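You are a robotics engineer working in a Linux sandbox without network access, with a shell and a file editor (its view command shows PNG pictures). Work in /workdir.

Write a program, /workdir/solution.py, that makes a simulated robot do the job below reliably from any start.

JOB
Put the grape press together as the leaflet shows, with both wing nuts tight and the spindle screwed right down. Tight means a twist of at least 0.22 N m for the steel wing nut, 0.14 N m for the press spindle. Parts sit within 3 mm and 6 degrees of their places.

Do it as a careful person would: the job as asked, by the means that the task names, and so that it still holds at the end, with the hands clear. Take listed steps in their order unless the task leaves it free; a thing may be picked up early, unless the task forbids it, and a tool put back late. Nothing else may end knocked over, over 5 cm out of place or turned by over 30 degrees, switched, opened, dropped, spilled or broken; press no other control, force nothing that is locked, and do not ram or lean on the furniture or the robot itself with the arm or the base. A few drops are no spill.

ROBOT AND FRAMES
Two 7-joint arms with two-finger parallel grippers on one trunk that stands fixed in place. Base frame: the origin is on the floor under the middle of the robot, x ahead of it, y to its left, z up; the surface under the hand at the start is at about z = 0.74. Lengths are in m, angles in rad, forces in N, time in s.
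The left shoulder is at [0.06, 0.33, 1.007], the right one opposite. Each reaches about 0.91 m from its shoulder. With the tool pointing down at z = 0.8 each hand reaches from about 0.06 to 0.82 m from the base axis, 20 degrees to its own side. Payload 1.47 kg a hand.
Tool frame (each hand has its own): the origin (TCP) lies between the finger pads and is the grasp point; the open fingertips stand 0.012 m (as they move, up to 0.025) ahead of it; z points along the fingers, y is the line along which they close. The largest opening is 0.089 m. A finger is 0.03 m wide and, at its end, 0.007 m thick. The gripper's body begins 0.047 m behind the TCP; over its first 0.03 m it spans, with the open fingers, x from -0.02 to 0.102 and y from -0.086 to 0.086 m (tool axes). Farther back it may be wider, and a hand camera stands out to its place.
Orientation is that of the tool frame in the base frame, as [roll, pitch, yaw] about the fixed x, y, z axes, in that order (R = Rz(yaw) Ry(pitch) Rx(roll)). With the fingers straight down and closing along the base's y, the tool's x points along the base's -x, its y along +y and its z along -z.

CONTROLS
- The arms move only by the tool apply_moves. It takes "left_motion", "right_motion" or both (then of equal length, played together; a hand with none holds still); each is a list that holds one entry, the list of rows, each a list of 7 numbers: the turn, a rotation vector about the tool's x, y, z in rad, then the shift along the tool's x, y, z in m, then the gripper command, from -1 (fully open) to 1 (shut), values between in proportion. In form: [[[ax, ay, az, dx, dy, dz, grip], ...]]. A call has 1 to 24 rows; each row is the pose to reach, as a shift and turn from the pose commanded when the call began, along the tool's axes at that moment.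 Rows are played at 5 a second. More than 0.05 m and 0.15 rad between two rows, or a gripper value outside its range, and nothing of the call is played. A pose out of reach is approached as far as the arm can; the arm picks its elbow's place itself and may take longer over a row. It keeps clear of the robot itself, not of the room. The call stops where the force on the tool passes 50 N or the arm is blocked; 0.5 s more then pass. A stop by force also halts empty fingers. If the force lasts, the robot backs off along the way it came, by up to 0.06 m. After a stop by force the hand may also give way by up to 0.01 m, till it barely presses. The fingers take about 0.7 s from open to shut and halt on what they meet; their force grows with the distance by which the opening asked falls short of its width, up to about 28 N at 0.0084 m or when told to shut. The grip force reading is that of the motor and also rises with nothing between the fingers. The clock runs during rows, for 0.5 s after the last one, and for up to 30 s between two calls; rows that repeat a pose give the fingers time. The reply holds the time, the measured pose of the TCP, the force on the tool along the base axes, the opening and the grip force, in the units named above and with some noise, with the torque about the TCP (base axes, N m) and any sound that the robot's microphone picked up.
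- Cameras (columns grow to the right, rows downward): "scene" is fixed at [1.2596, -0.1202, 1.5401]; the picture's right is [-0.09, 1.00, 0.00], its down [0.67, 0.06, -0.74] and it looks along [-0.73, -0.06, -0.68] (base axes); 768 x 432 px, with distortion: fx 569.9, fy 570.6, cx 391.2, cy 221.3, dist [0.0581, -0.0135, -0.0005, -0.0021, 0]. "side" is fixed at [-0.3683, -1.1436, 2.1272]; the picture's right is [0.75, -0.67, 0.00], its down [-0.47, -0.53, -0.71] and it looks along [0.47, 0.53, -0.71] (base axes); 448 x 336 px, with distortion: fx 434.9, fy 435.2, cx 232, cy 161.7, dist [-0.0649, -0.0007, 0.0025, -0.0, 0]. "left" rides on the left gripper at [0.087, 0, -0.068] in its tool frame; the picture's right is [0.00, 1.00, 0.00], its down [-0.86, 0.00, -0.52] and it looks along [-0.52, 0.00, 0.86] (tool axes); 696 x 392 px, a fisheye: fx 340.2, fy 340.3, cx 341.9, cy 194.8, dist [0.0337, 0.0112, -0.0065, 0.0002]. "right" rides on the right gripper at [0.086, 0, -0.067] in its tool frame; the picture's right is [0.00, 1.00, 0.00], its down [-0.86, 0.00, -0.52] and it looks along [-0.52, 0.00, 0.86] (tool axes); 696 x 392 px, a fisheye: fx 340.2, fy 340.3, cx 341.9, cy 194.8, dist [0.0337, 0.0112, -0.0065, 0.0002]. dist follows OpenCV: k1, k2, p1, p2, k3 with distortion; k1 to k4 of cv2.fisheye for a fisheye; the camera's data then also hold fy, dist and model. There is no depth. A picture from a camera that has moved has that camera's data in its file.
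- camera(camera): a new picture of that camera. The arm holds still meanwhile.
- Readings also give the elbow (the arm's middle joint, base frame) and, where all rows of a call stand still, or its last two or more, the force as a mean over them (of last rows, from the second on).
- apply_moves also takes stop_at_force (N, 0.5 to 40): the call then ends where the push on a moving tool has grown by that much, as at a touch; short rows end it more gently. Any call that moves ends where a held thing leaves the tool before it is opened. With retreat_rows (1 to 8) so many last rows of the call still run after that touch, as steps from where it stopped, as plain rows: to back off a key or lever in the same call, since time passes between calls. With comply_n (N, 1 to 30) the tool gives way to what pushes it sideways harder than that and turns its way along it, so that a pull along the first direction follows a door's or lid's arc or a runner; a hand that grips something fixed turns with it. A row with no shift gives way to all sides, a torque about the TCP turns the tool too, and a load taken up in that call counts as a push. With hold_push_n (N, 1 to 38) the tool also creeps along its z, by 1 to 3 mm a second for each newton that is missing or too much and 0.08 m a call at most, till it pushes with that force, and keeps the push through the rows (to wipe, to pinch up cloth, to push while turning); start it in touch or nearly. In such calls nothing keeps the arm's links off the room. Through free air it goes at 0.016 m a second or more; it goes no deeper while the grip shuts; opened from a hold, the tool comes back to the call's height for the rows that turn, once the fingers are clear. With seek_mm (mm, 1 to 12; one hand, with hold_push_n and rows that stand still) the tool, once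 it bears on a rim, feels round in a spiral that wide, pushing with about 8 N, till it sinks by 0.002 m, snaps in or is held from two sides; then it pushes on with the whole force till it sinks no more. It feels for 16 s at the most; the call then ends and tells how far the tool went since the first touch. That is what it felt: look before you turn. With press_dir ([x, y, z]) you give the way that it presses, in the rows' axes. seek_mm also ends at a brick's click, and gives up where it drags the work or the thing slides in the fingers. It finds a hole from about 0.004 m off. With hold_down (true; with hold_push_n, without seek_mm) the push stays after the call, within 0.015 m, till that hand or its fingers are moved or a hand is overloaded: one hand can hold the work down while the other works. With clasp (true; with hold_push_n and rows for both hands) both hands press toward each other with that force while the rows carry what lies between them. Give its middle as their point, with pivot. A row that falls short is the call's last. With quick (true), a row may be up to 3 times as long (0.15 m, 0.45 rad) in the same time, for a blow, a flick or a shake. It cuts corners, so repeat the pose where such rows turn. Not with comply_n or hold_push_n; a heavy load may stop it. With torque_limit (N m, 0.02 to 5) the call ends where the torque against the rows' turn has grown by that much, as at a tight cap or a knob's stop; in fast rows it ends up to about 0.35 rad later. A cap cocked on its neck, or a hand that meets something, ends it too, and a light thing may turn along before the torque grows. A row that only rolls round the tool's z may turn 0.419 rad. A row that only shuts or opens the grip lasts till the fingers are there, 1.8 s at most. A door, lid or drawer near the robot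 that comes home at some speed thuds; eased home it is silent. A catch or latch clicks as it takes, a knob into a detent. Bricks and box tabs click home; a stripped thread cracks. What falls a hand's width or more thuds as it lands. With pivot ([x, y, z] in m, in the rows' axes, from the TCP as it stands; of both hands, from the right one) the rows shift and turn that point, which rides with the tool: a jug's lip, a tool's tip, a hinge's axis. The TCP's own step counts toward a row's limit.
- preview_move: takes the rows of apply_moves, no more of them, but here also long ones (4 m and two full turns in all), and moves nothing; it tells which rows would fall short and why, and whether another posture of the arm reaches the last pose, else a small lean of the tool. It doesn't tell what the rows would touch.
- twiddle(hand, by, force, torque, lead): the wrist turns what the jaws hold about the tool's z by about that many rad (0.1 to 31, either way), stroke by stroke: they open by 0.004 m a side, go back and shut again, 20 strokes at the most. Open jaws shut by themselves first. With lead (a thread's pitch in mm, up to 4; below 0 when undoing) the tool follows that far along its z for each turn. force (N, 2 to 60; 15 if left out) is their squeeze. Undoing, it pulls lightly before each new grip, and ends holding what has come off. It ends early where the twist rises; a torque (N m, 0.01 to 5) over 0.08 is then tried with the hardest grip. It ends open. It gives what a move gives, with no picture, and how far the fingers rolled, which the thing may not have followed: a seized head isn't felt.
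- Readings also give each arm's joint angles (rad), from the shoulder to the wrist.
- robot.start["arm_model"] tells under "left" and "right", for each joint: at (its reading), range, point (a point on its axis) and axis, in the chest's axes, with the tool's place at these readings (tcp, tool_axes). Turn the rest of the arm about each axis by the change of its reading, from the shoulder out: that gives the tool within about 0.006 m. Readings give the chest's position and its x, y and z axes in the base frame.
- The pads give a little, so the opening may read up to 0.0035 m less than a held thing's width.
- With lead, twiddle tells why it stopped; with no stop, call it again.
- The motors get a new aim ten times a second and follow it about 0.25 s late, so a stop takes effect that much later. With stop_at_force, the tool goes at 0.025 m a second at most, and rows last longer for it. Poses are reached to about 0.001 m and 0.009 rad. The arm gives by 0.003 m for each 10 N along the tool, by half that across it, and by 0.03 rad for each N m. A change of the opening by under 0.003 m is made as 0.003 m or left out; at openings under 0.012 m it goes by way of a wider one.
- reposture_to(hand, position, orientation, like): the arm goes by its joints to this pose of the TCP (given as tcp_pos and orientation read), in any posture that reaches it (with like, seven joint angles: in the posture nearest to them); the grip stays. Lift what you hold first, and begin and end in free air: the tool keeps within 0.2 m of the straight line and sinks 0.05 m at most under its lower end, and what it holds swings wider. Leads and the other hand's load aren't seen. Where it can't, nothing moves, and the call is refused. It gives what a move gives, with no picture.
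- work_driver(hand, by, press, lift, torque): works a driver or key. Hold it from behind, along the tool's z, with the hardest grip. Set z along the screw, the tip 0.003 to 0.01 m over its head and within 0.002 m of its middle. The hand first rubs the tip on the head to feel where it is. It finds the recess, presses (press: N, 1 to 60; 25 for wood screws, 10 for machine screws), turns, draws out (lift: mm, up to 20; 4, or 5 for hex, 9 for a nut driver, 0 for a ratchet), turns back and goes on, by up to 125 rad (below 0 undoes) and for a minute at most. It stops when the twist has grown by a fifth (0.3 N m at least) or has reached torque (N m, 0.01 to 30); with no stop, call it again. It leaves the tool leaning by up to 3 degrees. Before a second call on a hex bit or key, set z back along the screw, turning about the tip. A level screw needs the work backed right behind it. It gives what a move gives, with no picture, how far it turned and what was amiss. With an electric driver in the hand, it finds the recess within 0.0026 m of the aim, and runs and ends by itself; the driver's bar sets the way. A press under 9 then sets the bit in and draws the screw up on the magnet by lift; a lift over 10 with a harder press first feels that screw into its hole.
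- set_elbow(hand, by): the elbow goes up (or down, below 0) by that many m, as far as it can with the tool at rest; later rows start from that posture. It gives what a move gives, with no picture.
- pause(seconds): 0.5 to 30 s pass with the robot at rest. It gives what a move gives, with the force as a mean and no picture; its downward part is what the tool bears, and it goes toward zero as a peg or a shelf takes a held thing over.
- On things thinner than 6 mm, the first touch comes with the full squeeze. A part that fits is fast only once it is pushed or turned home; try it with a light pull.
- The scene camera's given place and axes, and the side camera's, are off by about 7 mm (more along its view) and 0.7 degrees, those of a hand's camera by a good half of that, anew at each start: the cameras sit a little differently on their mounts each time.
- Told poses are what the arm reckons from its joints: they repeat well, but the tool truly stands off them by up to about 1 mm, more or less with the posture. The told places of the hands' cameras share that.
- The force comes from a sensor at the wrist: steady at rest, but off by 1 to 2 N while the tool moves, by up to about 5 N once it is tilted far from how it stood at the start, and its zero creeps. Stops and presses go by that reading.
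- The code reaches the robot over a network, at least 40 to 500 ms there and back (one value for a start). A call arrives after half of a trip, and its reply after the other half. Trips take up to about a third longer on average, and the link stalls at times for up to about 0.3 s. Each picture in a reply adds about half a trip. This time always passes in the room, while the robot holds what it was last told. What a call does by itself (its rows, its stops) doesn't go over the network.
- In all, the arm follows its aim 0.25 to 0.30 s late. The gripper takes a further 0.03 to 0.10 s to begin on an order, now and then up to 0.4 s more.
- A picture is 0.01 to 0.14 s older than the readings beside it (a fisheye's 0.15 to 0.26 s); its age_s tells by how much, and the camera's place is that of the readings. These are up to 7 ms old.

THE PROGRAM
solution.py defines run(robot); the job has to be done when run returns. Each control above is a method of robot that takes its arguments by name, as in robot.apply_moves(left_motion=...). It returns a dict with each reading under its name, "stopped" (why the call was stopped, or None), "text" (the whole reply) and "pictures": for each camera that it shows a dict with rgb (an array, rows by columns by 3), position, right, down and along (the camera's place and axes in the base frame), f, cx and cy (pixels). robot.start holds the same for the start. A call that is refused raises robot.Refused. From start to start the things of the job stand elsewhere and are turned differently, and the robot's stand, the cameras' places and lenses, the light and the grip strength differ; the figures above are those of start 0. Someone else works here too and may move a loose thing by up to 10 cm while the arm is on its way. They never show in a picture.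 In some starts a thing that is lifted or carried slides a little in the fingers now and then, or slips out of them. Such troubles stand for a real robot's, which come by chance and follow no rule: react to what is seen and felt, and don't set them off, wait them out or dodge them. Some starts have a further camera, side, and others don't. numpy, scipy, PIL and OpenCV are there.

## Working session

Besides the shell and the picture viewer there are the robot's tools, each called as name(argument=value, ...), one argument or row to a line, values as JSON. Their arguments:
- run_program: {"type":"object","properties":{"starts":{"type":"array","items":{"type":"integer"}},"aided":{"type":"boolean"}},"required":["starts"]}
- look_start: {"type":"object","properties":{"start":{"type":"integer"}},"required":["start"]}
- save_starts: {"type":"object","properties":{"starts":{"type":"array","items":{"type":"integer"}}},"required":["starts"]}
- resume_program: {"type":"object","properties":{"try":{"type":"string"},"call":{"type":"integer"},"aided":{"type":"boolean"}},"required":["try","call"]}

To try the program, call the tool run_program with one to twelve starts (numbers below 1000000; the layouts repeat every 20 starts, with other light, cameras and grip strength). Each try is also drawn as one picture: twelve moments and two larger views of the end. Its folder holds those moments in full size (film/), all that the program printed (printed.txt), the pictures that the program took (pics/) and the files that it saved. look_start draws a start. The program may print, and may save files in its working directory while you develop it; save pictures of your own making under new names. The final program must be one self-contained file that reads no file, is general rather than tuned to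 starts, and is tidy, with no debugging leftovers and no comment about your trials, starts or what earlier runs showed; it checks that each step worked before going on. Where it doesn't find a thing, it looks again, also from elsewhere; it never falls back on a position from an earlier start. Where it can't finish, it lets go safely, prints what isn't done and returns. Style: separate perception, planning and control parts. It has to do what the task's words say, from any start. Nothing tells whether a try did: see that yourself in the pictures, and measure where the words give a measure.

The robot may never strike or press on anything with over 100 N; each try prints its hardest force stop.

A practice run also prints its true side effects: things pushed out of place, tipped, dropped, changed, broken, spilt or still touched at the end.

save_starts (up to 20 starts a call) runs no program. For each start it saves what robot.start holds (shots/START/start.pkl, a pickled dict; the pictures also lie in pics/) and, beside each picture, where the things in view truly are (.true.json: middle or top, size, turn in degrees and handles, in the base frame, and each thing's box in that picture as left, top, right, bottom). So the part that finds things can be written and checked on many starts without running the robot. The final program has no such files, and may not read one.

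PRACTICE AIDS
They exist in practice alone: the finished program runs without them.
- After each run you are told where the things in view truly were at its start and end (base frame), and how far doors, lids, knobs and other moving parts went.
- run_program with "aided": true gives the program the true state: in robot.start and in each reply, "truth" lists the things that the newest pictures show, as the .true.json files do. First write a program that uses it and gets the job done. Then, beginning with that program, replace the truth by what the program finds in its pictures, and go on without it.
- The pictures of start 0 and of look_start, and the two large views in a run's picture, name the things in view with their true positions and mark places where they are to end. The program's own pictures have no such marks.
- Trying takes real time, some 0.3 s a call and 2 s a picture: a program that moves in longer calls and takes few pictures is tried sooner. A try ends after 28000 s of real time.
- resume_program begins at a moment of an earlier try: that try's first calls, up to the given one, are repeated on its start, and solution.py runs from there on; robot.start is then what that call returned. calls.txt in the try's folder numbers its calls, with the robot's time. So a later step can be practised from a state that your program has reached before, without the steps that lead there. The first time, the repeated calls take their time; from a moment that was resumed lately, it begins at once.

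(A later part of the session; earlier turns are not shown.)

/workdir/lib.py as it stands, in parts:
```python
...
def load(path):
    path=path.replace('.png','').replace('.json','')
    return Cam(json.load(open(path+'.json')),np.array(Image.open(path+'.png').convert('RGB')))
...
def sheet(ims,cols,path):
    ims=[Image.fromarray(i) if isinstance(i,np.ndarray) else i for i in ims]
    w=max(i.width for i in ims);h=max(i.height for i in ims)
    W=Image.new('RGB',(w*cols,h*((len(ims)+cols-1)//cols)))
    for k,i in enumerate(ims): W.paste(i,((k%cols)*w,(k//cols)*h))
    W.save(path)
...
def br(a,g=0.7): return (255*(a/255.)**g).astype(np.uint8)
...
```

View /workdir/v/a.png

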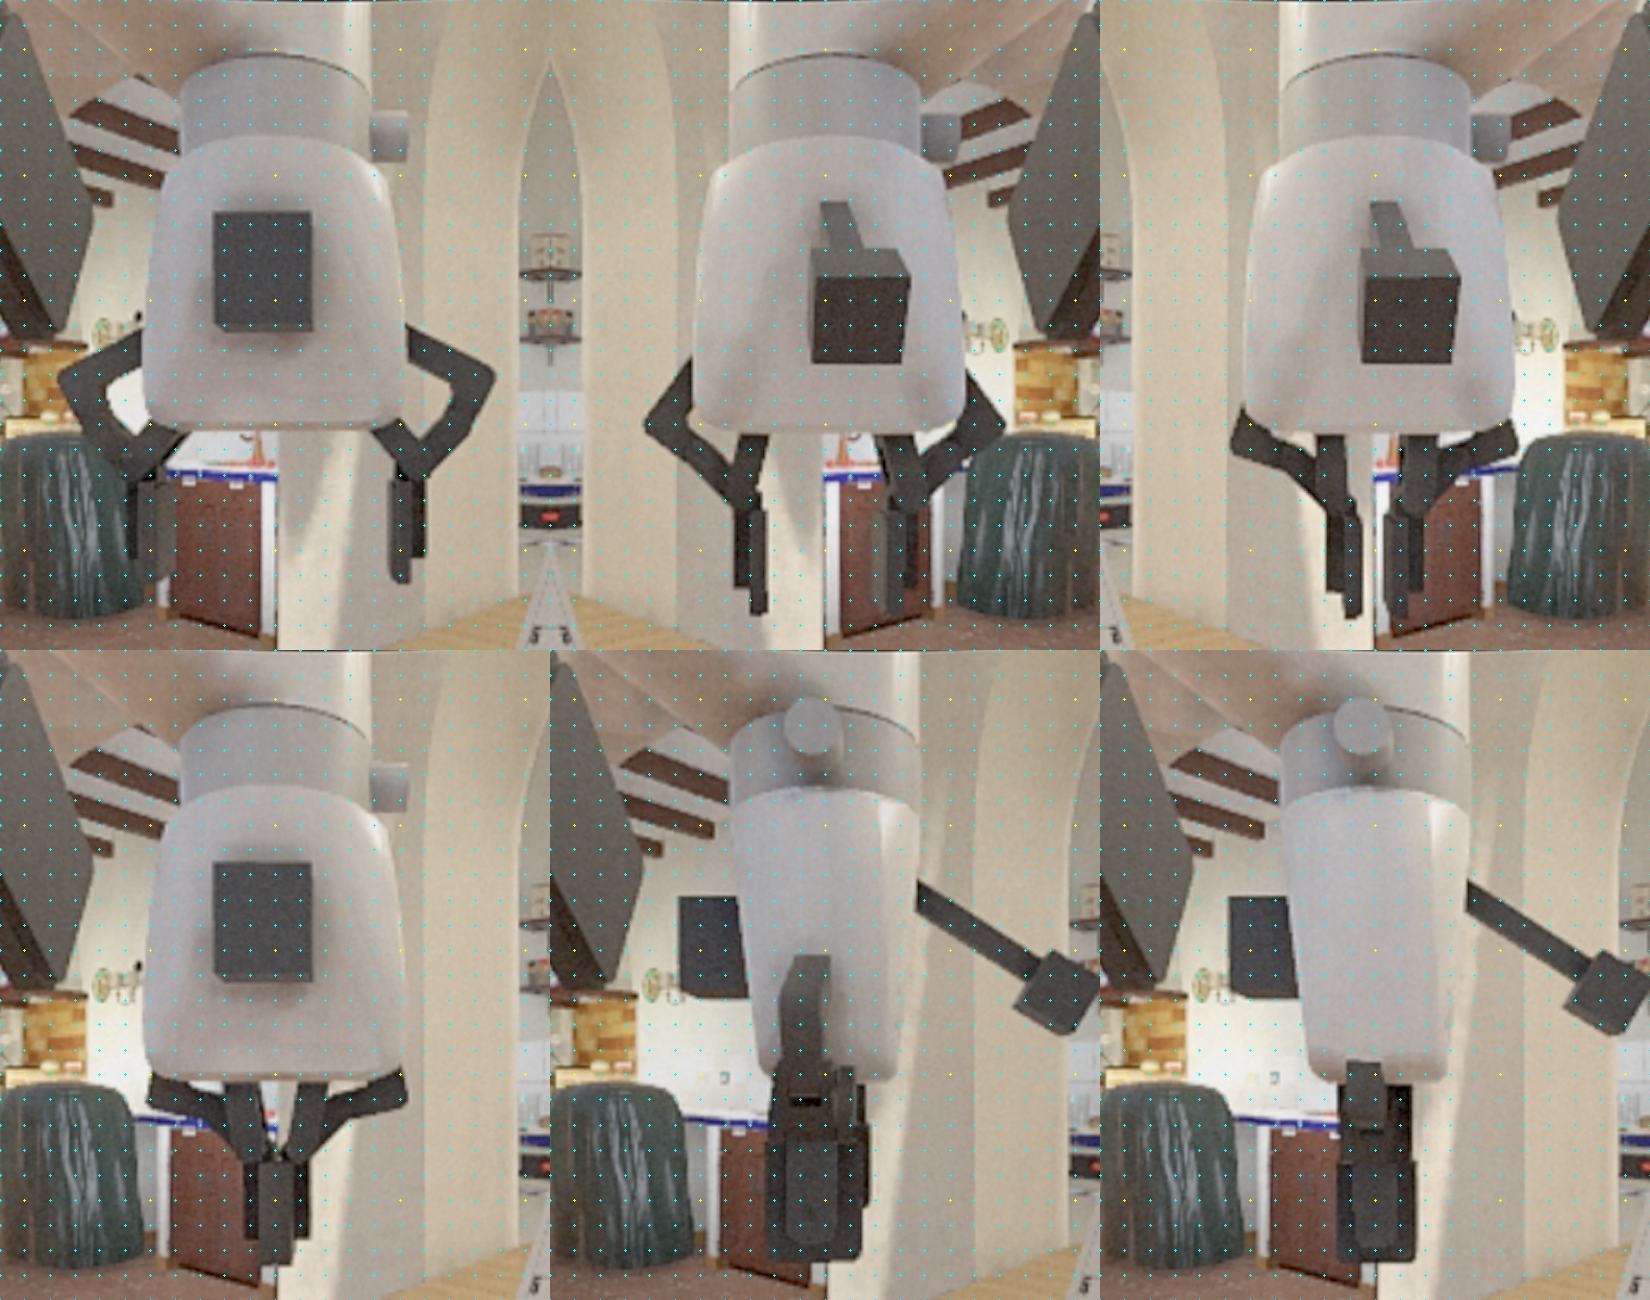

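```bash
cd /workdir
mkdir -p src; cat > src/p0_head.py <<'EOF'
"""Assembles the grape press in the leaflet's order: plate, staves, hoop, collars, yoke, wing nuts, spindle.

The file has five parts: geometry, models of the things, perception, planning and control; the job's steps come last.
"""
import itertools
import math

import cv2
import numpy as np
from scipy.spatial.transform import Rotation
EOF
cat > src/p1_geometry.py <<'EOF'


# ======================================================================================================================
# Geometry: poses and simple solids
# ======================================================================================================================

X, Y, Z = np.eye(3)


def turned(vector):
    return Rotation.from_rotvec(vector).as_matrix()


def rotation_vector(matrix):
    return Rotation.from_matrix(matrix[:3, :3]).as_rotvec()


def pose(position=(0, 0, 0), rotation=None):
    result = np.eye(4)
    result[:3, 3] = position
    if rotation is not None:
        result[:3, :3] = rotation
    return result


def shift(x=0.0, y=0.0, z=0.0):
    return pose((x, y, z))


def turn(axis, angle):
    return pose(rotation=turned(axis * angle))


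def inverse(frame):
    return pose(-frame[:3, 3] @ frame[:3, :3], frame[:3, :3].T)


def carry(frame, points):
    return np.asarray(points, float) @ frame[:3, :3].T + frame[:3, 3]


def yaw_of(frame):
    return math.atan2(frame[1, 0], frame[0, 0])


def wrap(angle, period=2 * math.pi):
    return (angle + period / 2) % period - period / 2


def unit(vectors):
    return vectors / (np.linalg.norm(vectors, axis=-1, keepdims=True) + 1e-12)


def apart(first, second):
    """Level distance between two poses."""
    return float(np.linalg.norm(first[:2, 3] - second[:2, 3]))


def spaced(start, end, step):
    """Points spread along a line, and its direction at each."""
    count = max(1, round(float(np.linalg.norm(end - start)) / step))
    share = (np.arange(count)[:, None] + 0.5) / count
    return start + share * (end - start), np.tile(unit(end - start), (count, 1))


class Solid:
    """A convex outline drawn out along z from low to high, perhaps with a bore, placed by a frame.

    lines names the edges that show in pictures: t(op), b(ottom), s(ide), and the bore's top h(ole) and f(oot).
    """

    def __init__(self, low, high, frame, lines):
        self.low, self.high, self.lines = low, high, lines
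        self.frame = np.eye(4) if frame is None else frame
        self.back = inverse(self.frame)

    def placed(self, frame, lines=None):
        other = object.__new__(type(self))
        other.__dict__.update(self.__dict__)
        Solid.__init__(other, self.low, self.high, frame @ self.frame, self.lines if lines is None else lines)
        return other

    def distance(self, points):
        """Signed distance of points from the surface."""
        local = carry(self.back, points)
        side = self.level_distance(local[..., :2])
        end = np.maximum(self.low - local[..., 2], local[..., 2] - self.high)
        return np.hypot(np.maximum(side, 0), np.maximum(end, 0)) + np.minimum(np.maximum(side, end), 0)

    def hides(self, points, eye):
        """Which of the points the solid hides from the eye."""
        start = carry(self.back, points)
        way = carry(self.back, eye) - start
        way[np.abs(way) < 1e-9] = 1e-9
        ends = (np.array([self.low, self.high]) - start[:, 2:]) / way[:, 2:]
        enter, leave = self.level_span(start[:, :2], way[:, :2], False)
        enter = np.maximum(np.maximum(enter, ends.min(1)), 0)
        leave = np.minimum(np.minimum(leave, ends.max(1)), 1)
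        hidden = leave > enter
        if self.bore:
            bore_enter, bore_leave = self.level_span(start[:, :2], way[:, :2], True)
            hidden &= (bore_enter > enter) | (bore_leave < leave)
        return hidden

    def edges(self, eye, step):
        """Points on the edges that face the eye, their directions, and a way from each into the solid."""
        eye = carry(self.back, eye)
        found = [(np.zeros((0, 3)),) * 3]
        for letter, inner, height, up in (("t", False, self.high, 1), ("b", False, self.low, -1),
                                          ("h", True, self.high, 1), ("f", True, self.low, -1)):
            if letter in self.lines and (self.bore or not inner):
                points, along = self.rim(inner, step)
                points = points + Z * height
                outward = np.cross(along, Z) * (-1 if inner else 1)
                seen = (np.sum((eye - points) * outward, 1) > 0) | ((eye[2] - height) * up > 0)
                found.append((points[seen], along[seen], -outward[seen] - Z * up))
        if "s" in self.lines:
            for foot, inward in self.uprights(eye):
                points, along = spaced(foot + Z * self.low, foot + Z * self.high, step)
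                found.append((points, along, np.tile(inward, (len(points), 1))))
        points, along, inward = (np.concatenate(part) for part in zip(*found))
        return carry(self.frame, points), along @ self.back[:3, :3], inward @ self.back[:3, :3]


class Cylinder(Solid):
    def __init__(self, radius, low, high, frame=None, bore=0.0, lines="tbsh"):
        super().__init__(low, high, frame, lines)
        self.radius, self.bore = radius, bore

    def level_distance(self, points):
        radius = np.linalg.norm(points, axis=-1)
        return np.maximum(radius - self.radius, self.bore - radius) if self.bore else radius - self.radius

    def level_span(self, start, way, inner):
        square, mixed = np.sum(way * way, 1), np.sum(start * way, 1)
        root = mixed ** 2 - square * (np.sum(start * start, 1) - (self.bore if inner else self.radius) ** 2)
        half = np.where(root > 0, np.sqrt(np.abs(root)) / square, -1e9)
        return -mixed / square - half, -mixed / square + half

    def rim(self, inner, step):
        radius = self.bore if inner else self.radius
        angles = np.linspace(0, 2 * math.pi, max(12, round(2 * math.pi * radius / step)), endpoint=False)
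        outward = np.stack([np.cos(angles), np.sin(angles), 0 * angles], 1)
        return outward * radius, np.cross(Z, outward)

    def uprights(self, eye):
        distance = math.hypot(eye[0], eye[1])
        if distance <= self.radius:
            return []
        angles = math.atan2(eye[1], eye[0]) + np.array([1, -1]) * math.acos(self.radius / distance)
        return [(way * self.radius, -way) for way in np.stack([np.cos(angles), np.sin(angles), [0, 0]], 1)]


class Prism(Solid):
    """Its corners run anticlockwise; a bore is the same outline, scaled by that factor."""

    def __init__(self, corners, low, high, frame=None, bore=0.0, lines="tbsh"):
        super().__init__(low, high, frame, lines)
        self.corners, self.bore = np.c_[np.array(corners, float), np.zeros(len(corners))], bore
        self.normals = unit(np.cross(np.roll(self.corners, -1, 0) - self.corners, Z))[:, :2]
        self.offsets = np.sum(self.normals * self.corners[:, :2], 1)
        self.radius = float(np.linalg.norm(self.corners, axis=1).max())

    def level_distance(self, points):
        along = points @ self.normals.T
        outer = (along - self.offsets).max(-1)
        return np.maximum(outer, -(along - self.offsets * self.bore).max(-1)) if self.bore else outer

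    def level_span(self, start, way, inner):
        rate = way @ self.normals.T
        rate[np.abs(rate) < 1e-12] = 1e-12
        meets = (self.offsets * (self.bore if inner else 1) - start @ self.normals.T) / rate
        return np.where(rate < 0, meets, -1e9).max(1), np.where(rate > 0, meets, 1e9).min(1)

    def rim(self, inner, step):
        corners = self.corners * (self.bore if inner else 1)
        sides = [spaced(a, b, step) for a, b in zip(corners, np.roll(corners, -1, 0))]
        return tuple(np.concatenate(part) for part in zip(*sides))

    def uprights(self, eye):
        facing = self.normals @ eye[:2] > self.offsets
        inward = -unit(np.c_[self.normals + np.roll(self.normals, 1, 0), np.zeros(len(facing))])
        return [(self.corners[i], inward[i]) for i in np.flatnonzero(facing | np.roll(facing, 1))]


def box(xs, ys, zs, frame=None, lines="tbs"):
    (x0, x1), (y0, y1) = (sorted(span) if np.ndim(span) else (-span, span) for span in (xs, ys))
    return Prism([(x0, y0), (x1, y0), (x1, y1), (x0, y1)], zs[0], zs[1], frame, lines=lines)


def placed(solids, frame, lines=None):
    return [solid.placed(frame, lines) for solid in solids]


def visible_edges(solids, eye, step, screens=()):
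    """Points and directions of the solids' edges that neither the solids nor the screens hide from the eye."""
    parts = [solid.edges(eye, step) for solid in solids]
    owner = np.concatenate([np.full(len(part[0]), index) for index, part in enumerate(parts)])
    points, along, inward = (np.concatenate(part) for part in zip(*parts))
    probes, seen = points + 0.0002 * inward, np.ones(len(points), bool)
    for index, solid in enumerate(itertools.chain(solids, screens)):
        seen &= ~solid.hides(probes, eye) | (owner == index)
    return points[seen], along[seen], inward[seen]
EOF
cat > /tmp/t.py <<'EOF'
from lib import *
fs=sorted(glob.glob('runs/006_start0/pics/*_left.png'))[1:]
print(fs)
ims=[Image.fromarray(br(load(f).rgb,0.5)).crop((60,170,660,392)).resize((900,333),Image.BICUBIC) for f in fs[:4]]
sheet(ims,2,'v/a.png')
EOF
PYTHONPATH=. python3 /tmp/t.py
```

```text
Traceback (most recent call last):
  File "/tmp/t.py", line 1, in <module>
    from lib import *
  File "/workdir/lib.py", line 1, in <module>
    import numpy as np, json, cv2, glob, pickle
ModuleNotFoundError: No module named 'cv2'
```

View /workdir/v/a.png

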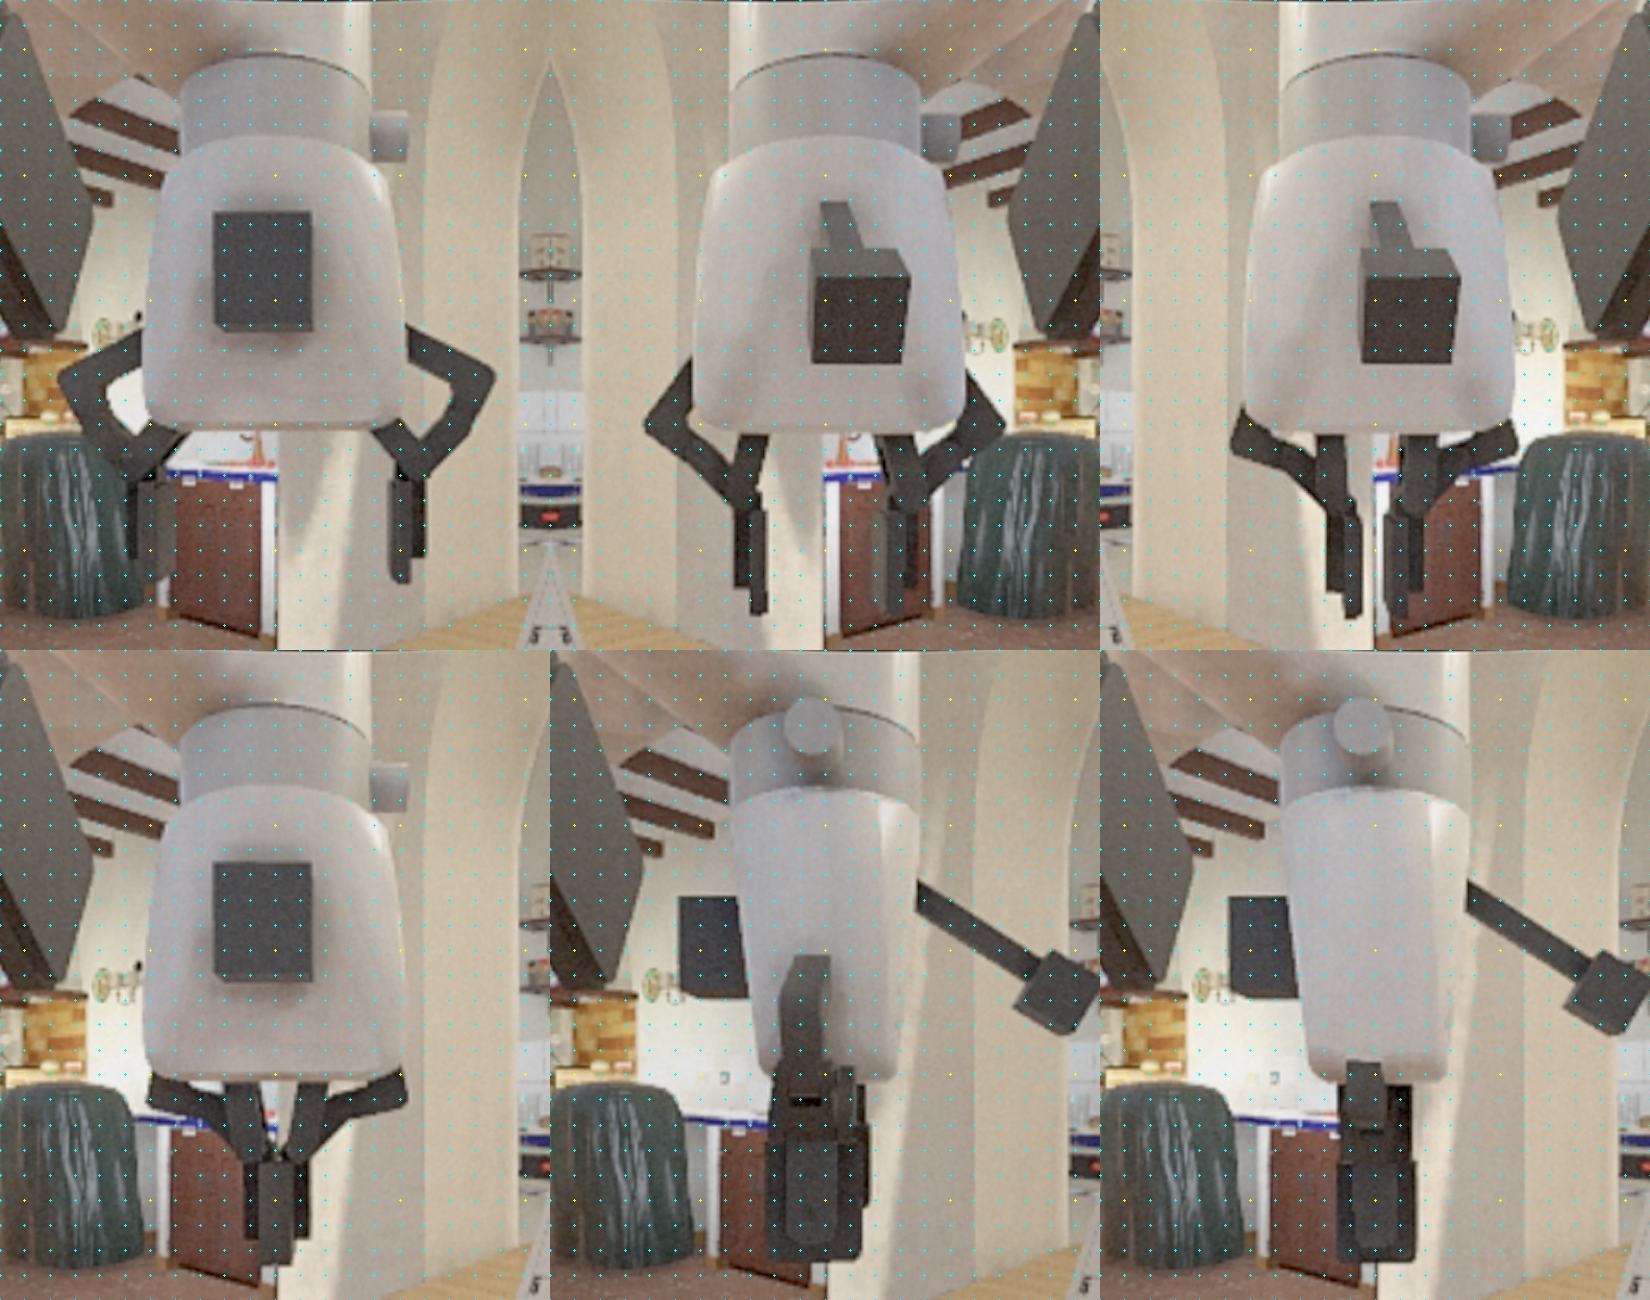

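```bash
cd /workdir
cat > src/p3a_views.py <<'EOF'


# ======================================================================================================================
# Perception: pictures, and the fitting of models to their edges
# ======================================================================================================================

class Mount:
    """How a hand camera truly sits, against its told place: a shift and a turn in the camera's axes."""

    def __init__(self):
        self.error = np.zeros(6)
        self.doubt = np.array([0.005, 0.005, 0.008, 0.008, 0.008, 0.008])


class View:
    """A hand camera's picture, with the tool's pose and the solids of the hand that stand in its way."""

    def __init__(self, picture, mount, tool, screens):
        self.mount, self.tool, self.screens = mount, tool, screens
        self.rgb = np.asarray(picture["rgb"], np.uint8)
        left, _, right = np.linalg.svd(np.array([picture["right"], picture["down"], picture["along"]], float).T)
        self.told = pose(picture["position"], left @ right)
        self.focal = np.array([picture["f"], picture["fy"]], float)
        self.middle = np.array([picture["cx"], picture["cy"]], float)
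        self.lens = np.r_[1.0, picture["dist"]][::-1]
        self.size = np.array(self.rgb.shape[1::-1])
        self.tone = cv2.GaussianBlur(np.log(self.rgb.astype(np.float32) + 12), (0, 0), 0.6)

    @property
    def frame(self):
        return self.told @ pose(self.mount.error[:3], turned(self.mount.error[3:]))

    @property
    def eye(self):
        return self.frame[:3, 3]

    def project(self, points):
        local = carry(inverse(self.frame), points)
        radius = np.hypot(local[..., 0], local[..., 1]) + 1e-12
        angle = np.minimum(np.arctan2(radius, local[..., 2]), 1.4)
        return local[..., :2] * (angle * np.polyval(self.lens, angle ** 2) / radius)[..., None] * self.focal + self.middle

    def rays(self, pixels):
        flat = (np.asarray(pixels, float) - self.middle) / self.focal
        radius = angle = np.linalg.norm(flat, axis=-1, keepdims=True) + 1e-12
        for _ in range(8):
            angle = radius / np.polyval(self.lens, angle ** 2)
        return np.concatenate([flat * np.sin(angle) / radius, np.cos(angle)], -1) @ self.frame[:3, :3].T

    def inside(self, pixels, margin=4):
        return (np.all((pixels > margin) & (pixels < self.size - 1 - margin), -1)
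                & (np.linalg.norm(pixels - self.middle, axis=-1) < 375))

    @staticmethod
    def read(image, pixels):
        pixels = np.asarray(pixels, np.float32)
        return cv2.remap(image, pixels[..., 0], pixels[..., 1], cv2.INTER_LINEAR, borderMode=cv2.BORDER_REPLICATE)

    def find_edges(self, pixels, normals, reach):
        """Along each normal, the offset in pixels of the likeliest edge within reach, and its contrast."""
        steps = np.arange(-reach - 1.5, reach + 1.6, 0.5)
        tangents = normals[:, ::-1] * (1, -1)
        line = pixels[:, None] + steps[None, :, None] * normals[:, None]
        profile = sum(self.read(self.tone, line + side * tangents[:, None]) for side in (-1.2, 0, 1.2)) / 3
        change = profile[:, 4:] - profile[:, :-4]
        bright = change.mean(-1)
        contrast = np.sqrt(bright ** 2 + 3 * np.sum((change - bright[..., None]) ** 2, -1))
        steps, before, here, after = steps[3:-3], contrast[:, :-2], contrast[:, 1:-1], contrast[:, 2:]
        merit = np.where((here > before) & (here >= after), here / (here + 0.15), 0) * np.exp(-(steps / reach) ** 2)
        best = np.arange(len(pixels)), merit.argmax(1)
        fraction = (before[best] - after[best]) / np.minimum(before[best] - 2 * here[best] + after[best], -1e-6) / 2
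        return steps[best[1]] + 0.5 * np.clip(fraction, -0.5, 0.5), np.where(merit[best] > 0, here[best], 0)


class Body:
    """A model and its pose. doubt tells how far it may shift along, and turn about, its own axes.

    The pose of a body that is in_hand is given in the tool's frame.
    """

    def __init__(self, solids, frame, doubt, in_hand=False, screens=(), step=0.002):
        self.solids, self.frame, self.in_hand, self.screens, self.step = solids, frame, in_hand, screens, step
        self.doubt = np.maximum(np.array(doubt, float), 1e-7)
        self.support, self.count = 0.0, 0

    def outline(self, view):
        """The edge points, in the body's frame, that the view should show, and their directions."""
        frame = self.seen_frame(view)
        screens = placed(list(self.screens) + ([] if self.in_hand else view.screens), inverse(frame))
        points, along, _ = visible_edges(self.solids, carry(inverse(frame), view.eye), self.step, screens)
        keep = view.inside(view.project(carry(frame, points)))
        return points[keep], along[keep]

    def seen_frame(self, view):
        return view.tool @ self.frame if self.in_hand else self.frame


def edge_terms(body, view, outline, reach):
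    """For a body's outline in a view: the misses in pixels, their weights, and their slopes by body and by mount."""
    frame, camera = body.seen_frame(view), view.frame
    points = carry(frame, outline[0])
    pixels = view.project(points)
    slopes = np.stack([view.project(points + 1e-5 * axis) - pixels for axis in (X, Y, Z)], -1) / 1e-5
    normals = unit(np.einsum("nij,nj->ni", slopes, outline[1] @ frame[:3, :3].T))[:, ::-1] * (1, -1)
    misses, contrast = view.find_edges(pixels, normals, reach)
    weights = np.clip((contrast - 0.02) / 0.1, 0, 1) * np.maximum(1 - (misses / (reach + 0.5)) ** 2, 0) ** 2
    pull = np.einsum("ni,nij->nj", normals, slopes)
    by_body, by_mount = (np.c_[pull @ f[:3, :3], np.cross(points - f[:3, 3], pull) @ f[:3, :3]] for f in (frame, camera))
    return misses, weights, by_body, -by_mount


def fit(sightings, reaches=(4, 3, 2, 1.5, 1), mount=None):
    """Moves the bodies, and the mount if one is given, till the models' edges lie on those in the pictures.

    sightings is a list of (body, view). Afterwards each body's support is the share of its outline that was found.
    """
    bodies = list(dict.fromkeys(body for body, _ in sightings))
    stiffness = np.concatenate([body.doubt for body in bodies] + [mount.doubt if mount else np.ones(6)]) ** -2.0
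    moved = np.r_[np.zeros(6 * len(bodies)), mount.error if mount else np.zeros(6)]
    outlines = []
    for stage, reach in enumerate(reaches):
        if stage % 2 == 0:
            outlines = [(body, view, body.outline(view)) for body, view in sightings]
            outlines = [entry for entry in outlines if len(entry[2][0])]
        for _ in range(3):
            matrix, vector = np.diag(stiffness), -stiffness * moved
            for body in bodies:
                body.support, body.count = 0.0, 0
            for body, view, outline in outlines:
                misses, weights, by_body, by_mount = edge_terms(body, view, outline, reach)
                body.support += float(np.sum(weights > 0.15))
                body.count += len(weights)
                slopes = np.c_[by_body, by_mount * (mount is view.mount)]
                where = np.r_[6 * bodies.index(body) + np.arange(6), len(moved) - 6 + np.arange(6)]
                matrix[np.ix_(where, where)] += slopes.T @ (slopes * weights[:, None])
                vector[where] += slopes.T @ (weights * misses)
            step = np.linalg.solve(matrix, vector)
            moved += step
            for body, change in zip(bodies, step.reshape(-1, 6)):
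                body.frame = body.frame @ pose(change[:3], turned(change[3:]))
            if mount:
                mount.error = moved[-6:].copy()
    for body in bodies:
        body.support /= max(body.count, 1)
EOF
cat > dev.py <<'EOF'
"""dev helpers: loads the src parts into this namespace"""
import glob, json, pickle, os, sys, time
from PIL import Image, ImageDraw
for _f in sorted(glob.glob('/workdir/src/p*.py')):
    exec(compile(open(_f).read(), _f, 'exec'))
np.set_printoptions(precision=4, suppress=True, linewidth=160)
def br(a,g=0.7): return (255*(np.asarray(a)/255.)**g).astype(np.uint8)
def sheet(ims,cols,path='v/a.png'):
    ims=[Image.fromarray(i) if isinstance(i,np.ndarray) else i for i in ims]
    w=max(i.width for i in ims);h=max(i.height for i in ims)
    W=Image.new('RGB',(w*cols,h*((len(ims)+cols-1)//cols)))
    for k,i in enumerate(ims): W.paste(i,((k%cols)*w,(k//cols)*h))
    W.save(path)
def picture(path):
    path=path.replace('.png','').replace('.json','')
    d=json.load(open(path+'.json')); d['rgb']=np.array(Image.open(path+'.png').convert('RGB')); return d
def draw(view,bodies,k=3,size=None,g=0.7,pad=12,dots=True):
    uv=[view.project(carry(b.seen_frame(view),b.outline(view)[0])) for b in bodies]
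    allp=np.concatenate(uv)
    if len(allp)==0: allp=np.array([[0,0],[695,391]])
    lo=(allp.min(0)-pad).astype(int); hi=(allp.max(0)+pad).astype(int)
    if size:
        c=(lo+hi)/2; h=int(max(hi-lo)/2); lo=(c-h).astype(int); hi=lo+2*h; k=size/(2*h)
    im=Image.fromarray(br(view.rgb,g)).crop((*lo,*hi)); im=im.resize((int(round(im.width*k)),int(round(im.height*k))),Image.BICUBIC); d=ImageDraw.Draw(im)
    if dots:
      for i,p in enumerate(uv):
        for u,v in (p-lo+0.5)*k: d.rectangle((u-0.5,v-0.5,u+0.5,v+0.5),fill=[(0,255,0),(0,255,255),(255,255,0),(255,0,255)][i%4])
    return im
def energy(solids,frames_views,step=0.0015):
    "sum of edge contrast on the model's outline"
    tot=0;n=0
    for frame,v in frames_views:
        b=Body(solids,frame,np.ones(6),step=step); P,T=b.outline(v)
        if not len(P): continue
        P=carry(frame,P);T=T@frame[:3,:3].T
        a=v.project(P); nn=unit(v.project(P+1e-4*T)-a)[:,::-1]*(1,-1)
        ch=(v.read(v.tone,(a+nn*0.7)[None])-v.read(v.tone,(a-nn*0.7)[None]))[0]
        m=ch.mean(-1); c=np.sqrt(m**2+3*np.sum((ch-m[:,None])**2,-1))
        tot+=np.sum(c/(c+0.3)); n+=len(c)
    return tot/max(n,1)
def tune(make,dims,frames_views,span=0.002,rounds=2,keys=None):
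    "coordinate search of dimensions"
    dims=dict(dims)
    for r in range(rounds):
        for k in keys or dims:
            xs=dims[k]+np.linspace(-span,span,9)/(1+2*r)
            e=np.array([energy(make(**{**dims,k:x}),frames_views) for x in xs]); i=int(e.argmax())
            x=xs[i]
            if 0<i<8: x+=(xs[1]-xs[0])*0.5*(e[i-1]-e[i+1])/(e[i-1]-2*e[i]+e[i+1])
            dims[k]=round(float(x),5)
    return dims
EOF
cat > t1.py <<'EOF'
from dev import *
X0=json.load(open('v/cal0.json')); G=json.load(open('v/g5.json'))
CAM=pose((0.087,0,-0.068),np.array([[0,1,0],[-0.8563,0,-0.5165],[-0.5165,0,0.8563]]).T)
def fingers(w):
    tip=-0.03+0.055*math.cos(math.asin((w/2-0.0089)/0.055))
    return [box(0.016,(s*(w/2-0.001),s*(w/2+0.02)),(-0.06,tip+0.001)) for s in (1,-1)]
M={h:Mount() for h in X0}
for h in M: M[h].error=np.array(X0[h])
def V(f):
    d=picture(f); v=View(d,M['right' if 'right' in f else 'left'],None,[]); v.tool=v.told@inverse(CAM); v.screens=placed(fingers(0.0888),v.tool); return v
def g(*ks): return [V(f) for k in ks for f in G[k]]
def gon(a): r=a/math.cos(math.pi/12); return [(r*math.cos(k*math.pi/6),r*math.sin(k*math.pi/6)) for k in range(12)]
def base(top,a0,a1,a2,a3,w0,w1,r0,r1,rimz,ro,ri,low,floor,py,sh,pr,sr,tipz,lx,ly,lz,sx,sy,sz):
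    S=[Prism(gon(a1),floor,top,bore=a0/a1,lines='th'),Prism(gon(a3),floor,top,bore=a2/a3,lines='th')]
    S+=[Prism([(r0,-w0),(r1,-w1),(r1,w1),(r0,w0)],floor,top,turn(Z,k*math.pi/6),lines='t') for k in range(12)]
    S+=[Cylinder(ro,floor,rimz,bore=ri,lines='thf'),Cylinder(ro,low,floor,lines='b')]
    for s in (1,-1):
        S+=[box(lx,(s*0.09,s*ly),(low,lz),lines='t'),Cylinder(pr,lz,sh,shift(y=s*py),lines='ts'),Cylinder(sr,sh,tipz,shift(y=s*py),lines='ts')]
    S+=[box((-sx,-0.09),sy,(0.02,sz),lines='t')]
    return S
D=dict(top=0.0486,a0=0.0485,a1=0.0515,a2=0.0645,a3=0.0675,w0=0.001,w1=0.0037,r0=0.0545,r1=0.0645,rimz=0.0425,ro=0.093,ri=0.089,low=0.014,floor=0.03,py=0.108,sh=0.11,pr=0.007,sr=0.004,tipz=0.165,lx=0.013,ly=0.121,lz=0.031,sx=0.118,sy=0.011,sz=0.036)
if __name__=='__main__':
    vs=g('base','post')+g('rack')[:2]
    b=Body(base(**D),shift(0.574,-0.200,0.74)@turn(Z,0.025),(0.01,0.01,0,0,0,0.1))
    t=time.time(); fit([(b,v) for v in vs],(2,1.5,1)); print(time.time()-t,b.frame[:3,3],yaw_of(b.frame),b.support,b.count)
    D=tune(base,D,[(b.frame,v) for v in vs[:4]+vs[8:]],span=0.003); print(D)
    b.solids=base(**D); fit([(b,v) for v in vs],(2,1.5,1),M['right']); print(b.frame[:3,3],yaw_of(b.frame),b.support,M['right'].error)
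    sheet([draw(vs[i],[b],size=800) for i in (1,9)],2)
EOF
time python3 t1.py
```

```text
0.8202507495880127 [ 0.5738 -0.2001  0.74  ] 0.025787801740137693 0.7568993795906724 28046
{'top': 0.04875, 'a0': 0.05154, 'a1': 0.05155, 'a2': 0.06447, 'a3': 0.06456, 'w0': 0.00104, 'w1': 0.00365, 'r0': 0.05456, 'r1': 0.06449, 'rimz': 0.04266, 'ro': 0.08967, 'ri': 0.08937, 'low': 0.01376, 'floor': 0.026, 'py': 0.10601, 'sh': 0.10973, 'pr': 0.00774, 'sr': 0.00349, 'tipz': 0.16119, 'lx': 0.01462, 'ly': 0.12052, 'lz': 0.0317, 'sx': 0.11729, 'sy': 0.01204, 'sz': 0.03684}
[ 0.5738 -0.2001  0.74  ] 0.025333831225488376 0.9036523706820352 [-0.0004  0.0027 -0.0105  0.0004 -0.0077 -0.0005]
real	1m26.848s
user	1m26.807s
sys	0m0.148s
```

```bash
cd /workdir; cat > t2.py <<'EOF'
from t1 import *
D.update(py=0.106,pr=0.0075,sr=0.0037,lx=0.014,ly=0.12,ro=0.0935,ri=0.0895,tipz=0.165)
vs=g('base','post')+g('rack')[:2]
b=Body(base(**D),shift(0.5738,-0.2001,0.74)@turn(Z,0.0255),(0.01,0.01,0,0,0,0.1))
FV=[(b.frame,v) for v in vs[1:4]+vs[8:]]
D=tune(base,D,FV,span=0.001,keys=['a0','a1','a2','a3','ro','ri','rimz','top','py','pr','sr','sh']); print(D)
for z in np.arange(0.158,0.172,0.001):
    print(round(z,3),round(energy([Cylinder(0.0038,0.1,z,shift(y=s*0.106),lines='t') for s in (1,-1)],[(b.frame,v) for v in vs]),3),end='; ')
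b.solids=base(**D)
sheet([draw(vs[i],[b],size=800) for i in (1,9)],2)
EOF
time python3 t2.py
```

```text
{'top': 0.04868, 'a0': 0.04846, 'a1': 0.05155, 'a2': 0.0645, 'a3': 0.06751, 'w0': 0.001, 'w1': 0.0037, 'r0': 0.0545, 'r1': 0.0645, 'rimz': 0.04252, 'ro': 0.09398, 'ri': 0.08963, 'low': 0.014, 'floor': 0.03, 'py': 0.10602, 'sh': 0.10968, 'pr': 0.00772, 'sr': 0.00345, 'tipz': 0.165, 'lx': 0.014, 'ly': 0.12, 'lz': 0.031, 'sx': 0.118, 'sy': 0.011, 'sz': 0.036}
0.158 0.289; 0.159 0.257; 0.16 0.249; 0.161 0.251; 0.162 0.256; 0.163 0.262; 0.164 0.274; 0.165 0.274; 0.166 0.261; 0.167 0.259; 0.168 0.251; 0.169 0.26; 0.17 0.28; 0.171 0.318; 
real	0m33.836s
user	0m33.843s
sys	0m0.140s
```

```bash
cd /workdir; cat > t2.py <<'EOF'
from t1 import *
vs=g('base','post')+g('rack')[:2]
F=shift(0.5738,-0.2001,0.74)@turn(Z,0.0255)
def side(v,F,org,w,z0,z1,res=0.0002,up=Z):
    "rectify on the vertical plane through org that faces the camera"
    o=carry(F,org); e=unit(np.cross(up,v.eye-o))
    u,z=np.meshgrid(np.arange(-w/2,w/2,res),np.arange(z1,z0,-res))
    im=Image.fromarray(br(cv2.remap(v.rgb,*np.moveaxis(v.project(o+u[...,None]*e+z[...,None]*up).astype(np.float32),-1,0),cv2.INTER_CUBIC))); d=ImageDraw.Draw(im)
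    for k in range(int(np.ceil(z0/0.005)),int(z1/0.005)+1):
        y=(z1-k*0.005)/res; d.line((0,y,8,y),fill=(255,255,0)); d.text((10,y-5),str(k*5),fill=(255,255,0))
        for j in range(-20,21): d.point((w/2/res+j*0.005/res,y),fill=(0,255,255))
    return im
if __name__=='__main__':
    ims=[side(vs[i],F,(0,-0.106,0),0.03,0.10,0.18,0.00015) for i in (0,1,3,8,9,10,12)]
    L=g('hoop'); ims+=[side(L[3],F,(0,0.106,0),0.03,0.10,0.18,0.00015)]
    sheet(ims,8)
EOF
python3 t2.py && echo ok
```

```text
ok
```

View /workdir/v/a.png

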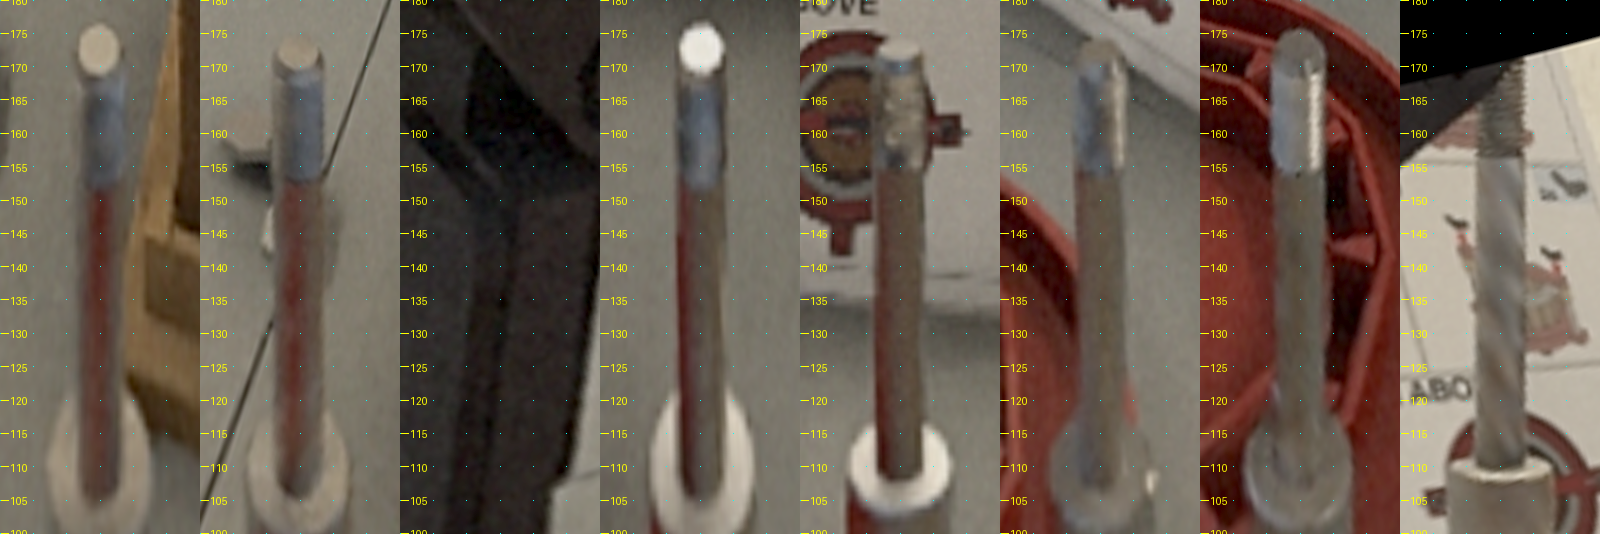

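```bash
cd /workdir
cat > t3.py <<'EOF'
from t2 import *
def plan(vs,F,z,w,h,res=0.0002):
    u,v=np.meshgrid(np.arange(-w/2,w/2,res),np.arange(-h/2,h/2,res)); P=carry(F,np.stack([u,-v,z+0*u],-1))
    a=np.mean([cv2.remap(c.rgb,*np.moveaxis(c.project(P).astype(np.float32),-1,0),cv2.INTER_CUBIC) for c in vs],0)
    im=Image.fromarray(br(a)); d=ImageDraw.Draw(im)
    for i in range(-30,31):
        for j in range(-30,31):
            x,y=(w/2+i*0.01)/res,(h/2+j*0.01)/res; d.rectangle((x-.5,y-.5,x+.5,y+.5),fill=(0,255,255) if i%5 or j%5 else (255,255,0))
    return im
if __name__=='__main__':
    P=g('plate');H=g('hoop');R=g('rack');S=g('spindle');N=g('nuts')
    F=shift(0.593,0.241,0.74); FR=shift(0.5132,-0.4363,0.74)@turn(Z,math.radians(-103))
    ims=[side(P[3],F,(0,0,0),0.1,-0.02,0.08),plan(R[:2],FR,0.035,0.17,0.12,0.0003),plan(R[:2]+g('post')[:2],FR,0.012,0.17,0.12,0.0003)]
    ims+=[plan(S[1:2]+S[3:],shift(0.695,-0.6,0.74)@turn(Z,1.35),0.014,0.12,0.1),plan(S[1:]+N[:2],shift(0.725,-0.585,0.74),0.075,0.1,0.1),plan(S[1:]+N[:2],shift(0.725,-0.585,0.74),0.010,0.1,0.1)]
    sheet(ims,3)
EOF
python3 t3.py && echo ok
```

```text
ok
```

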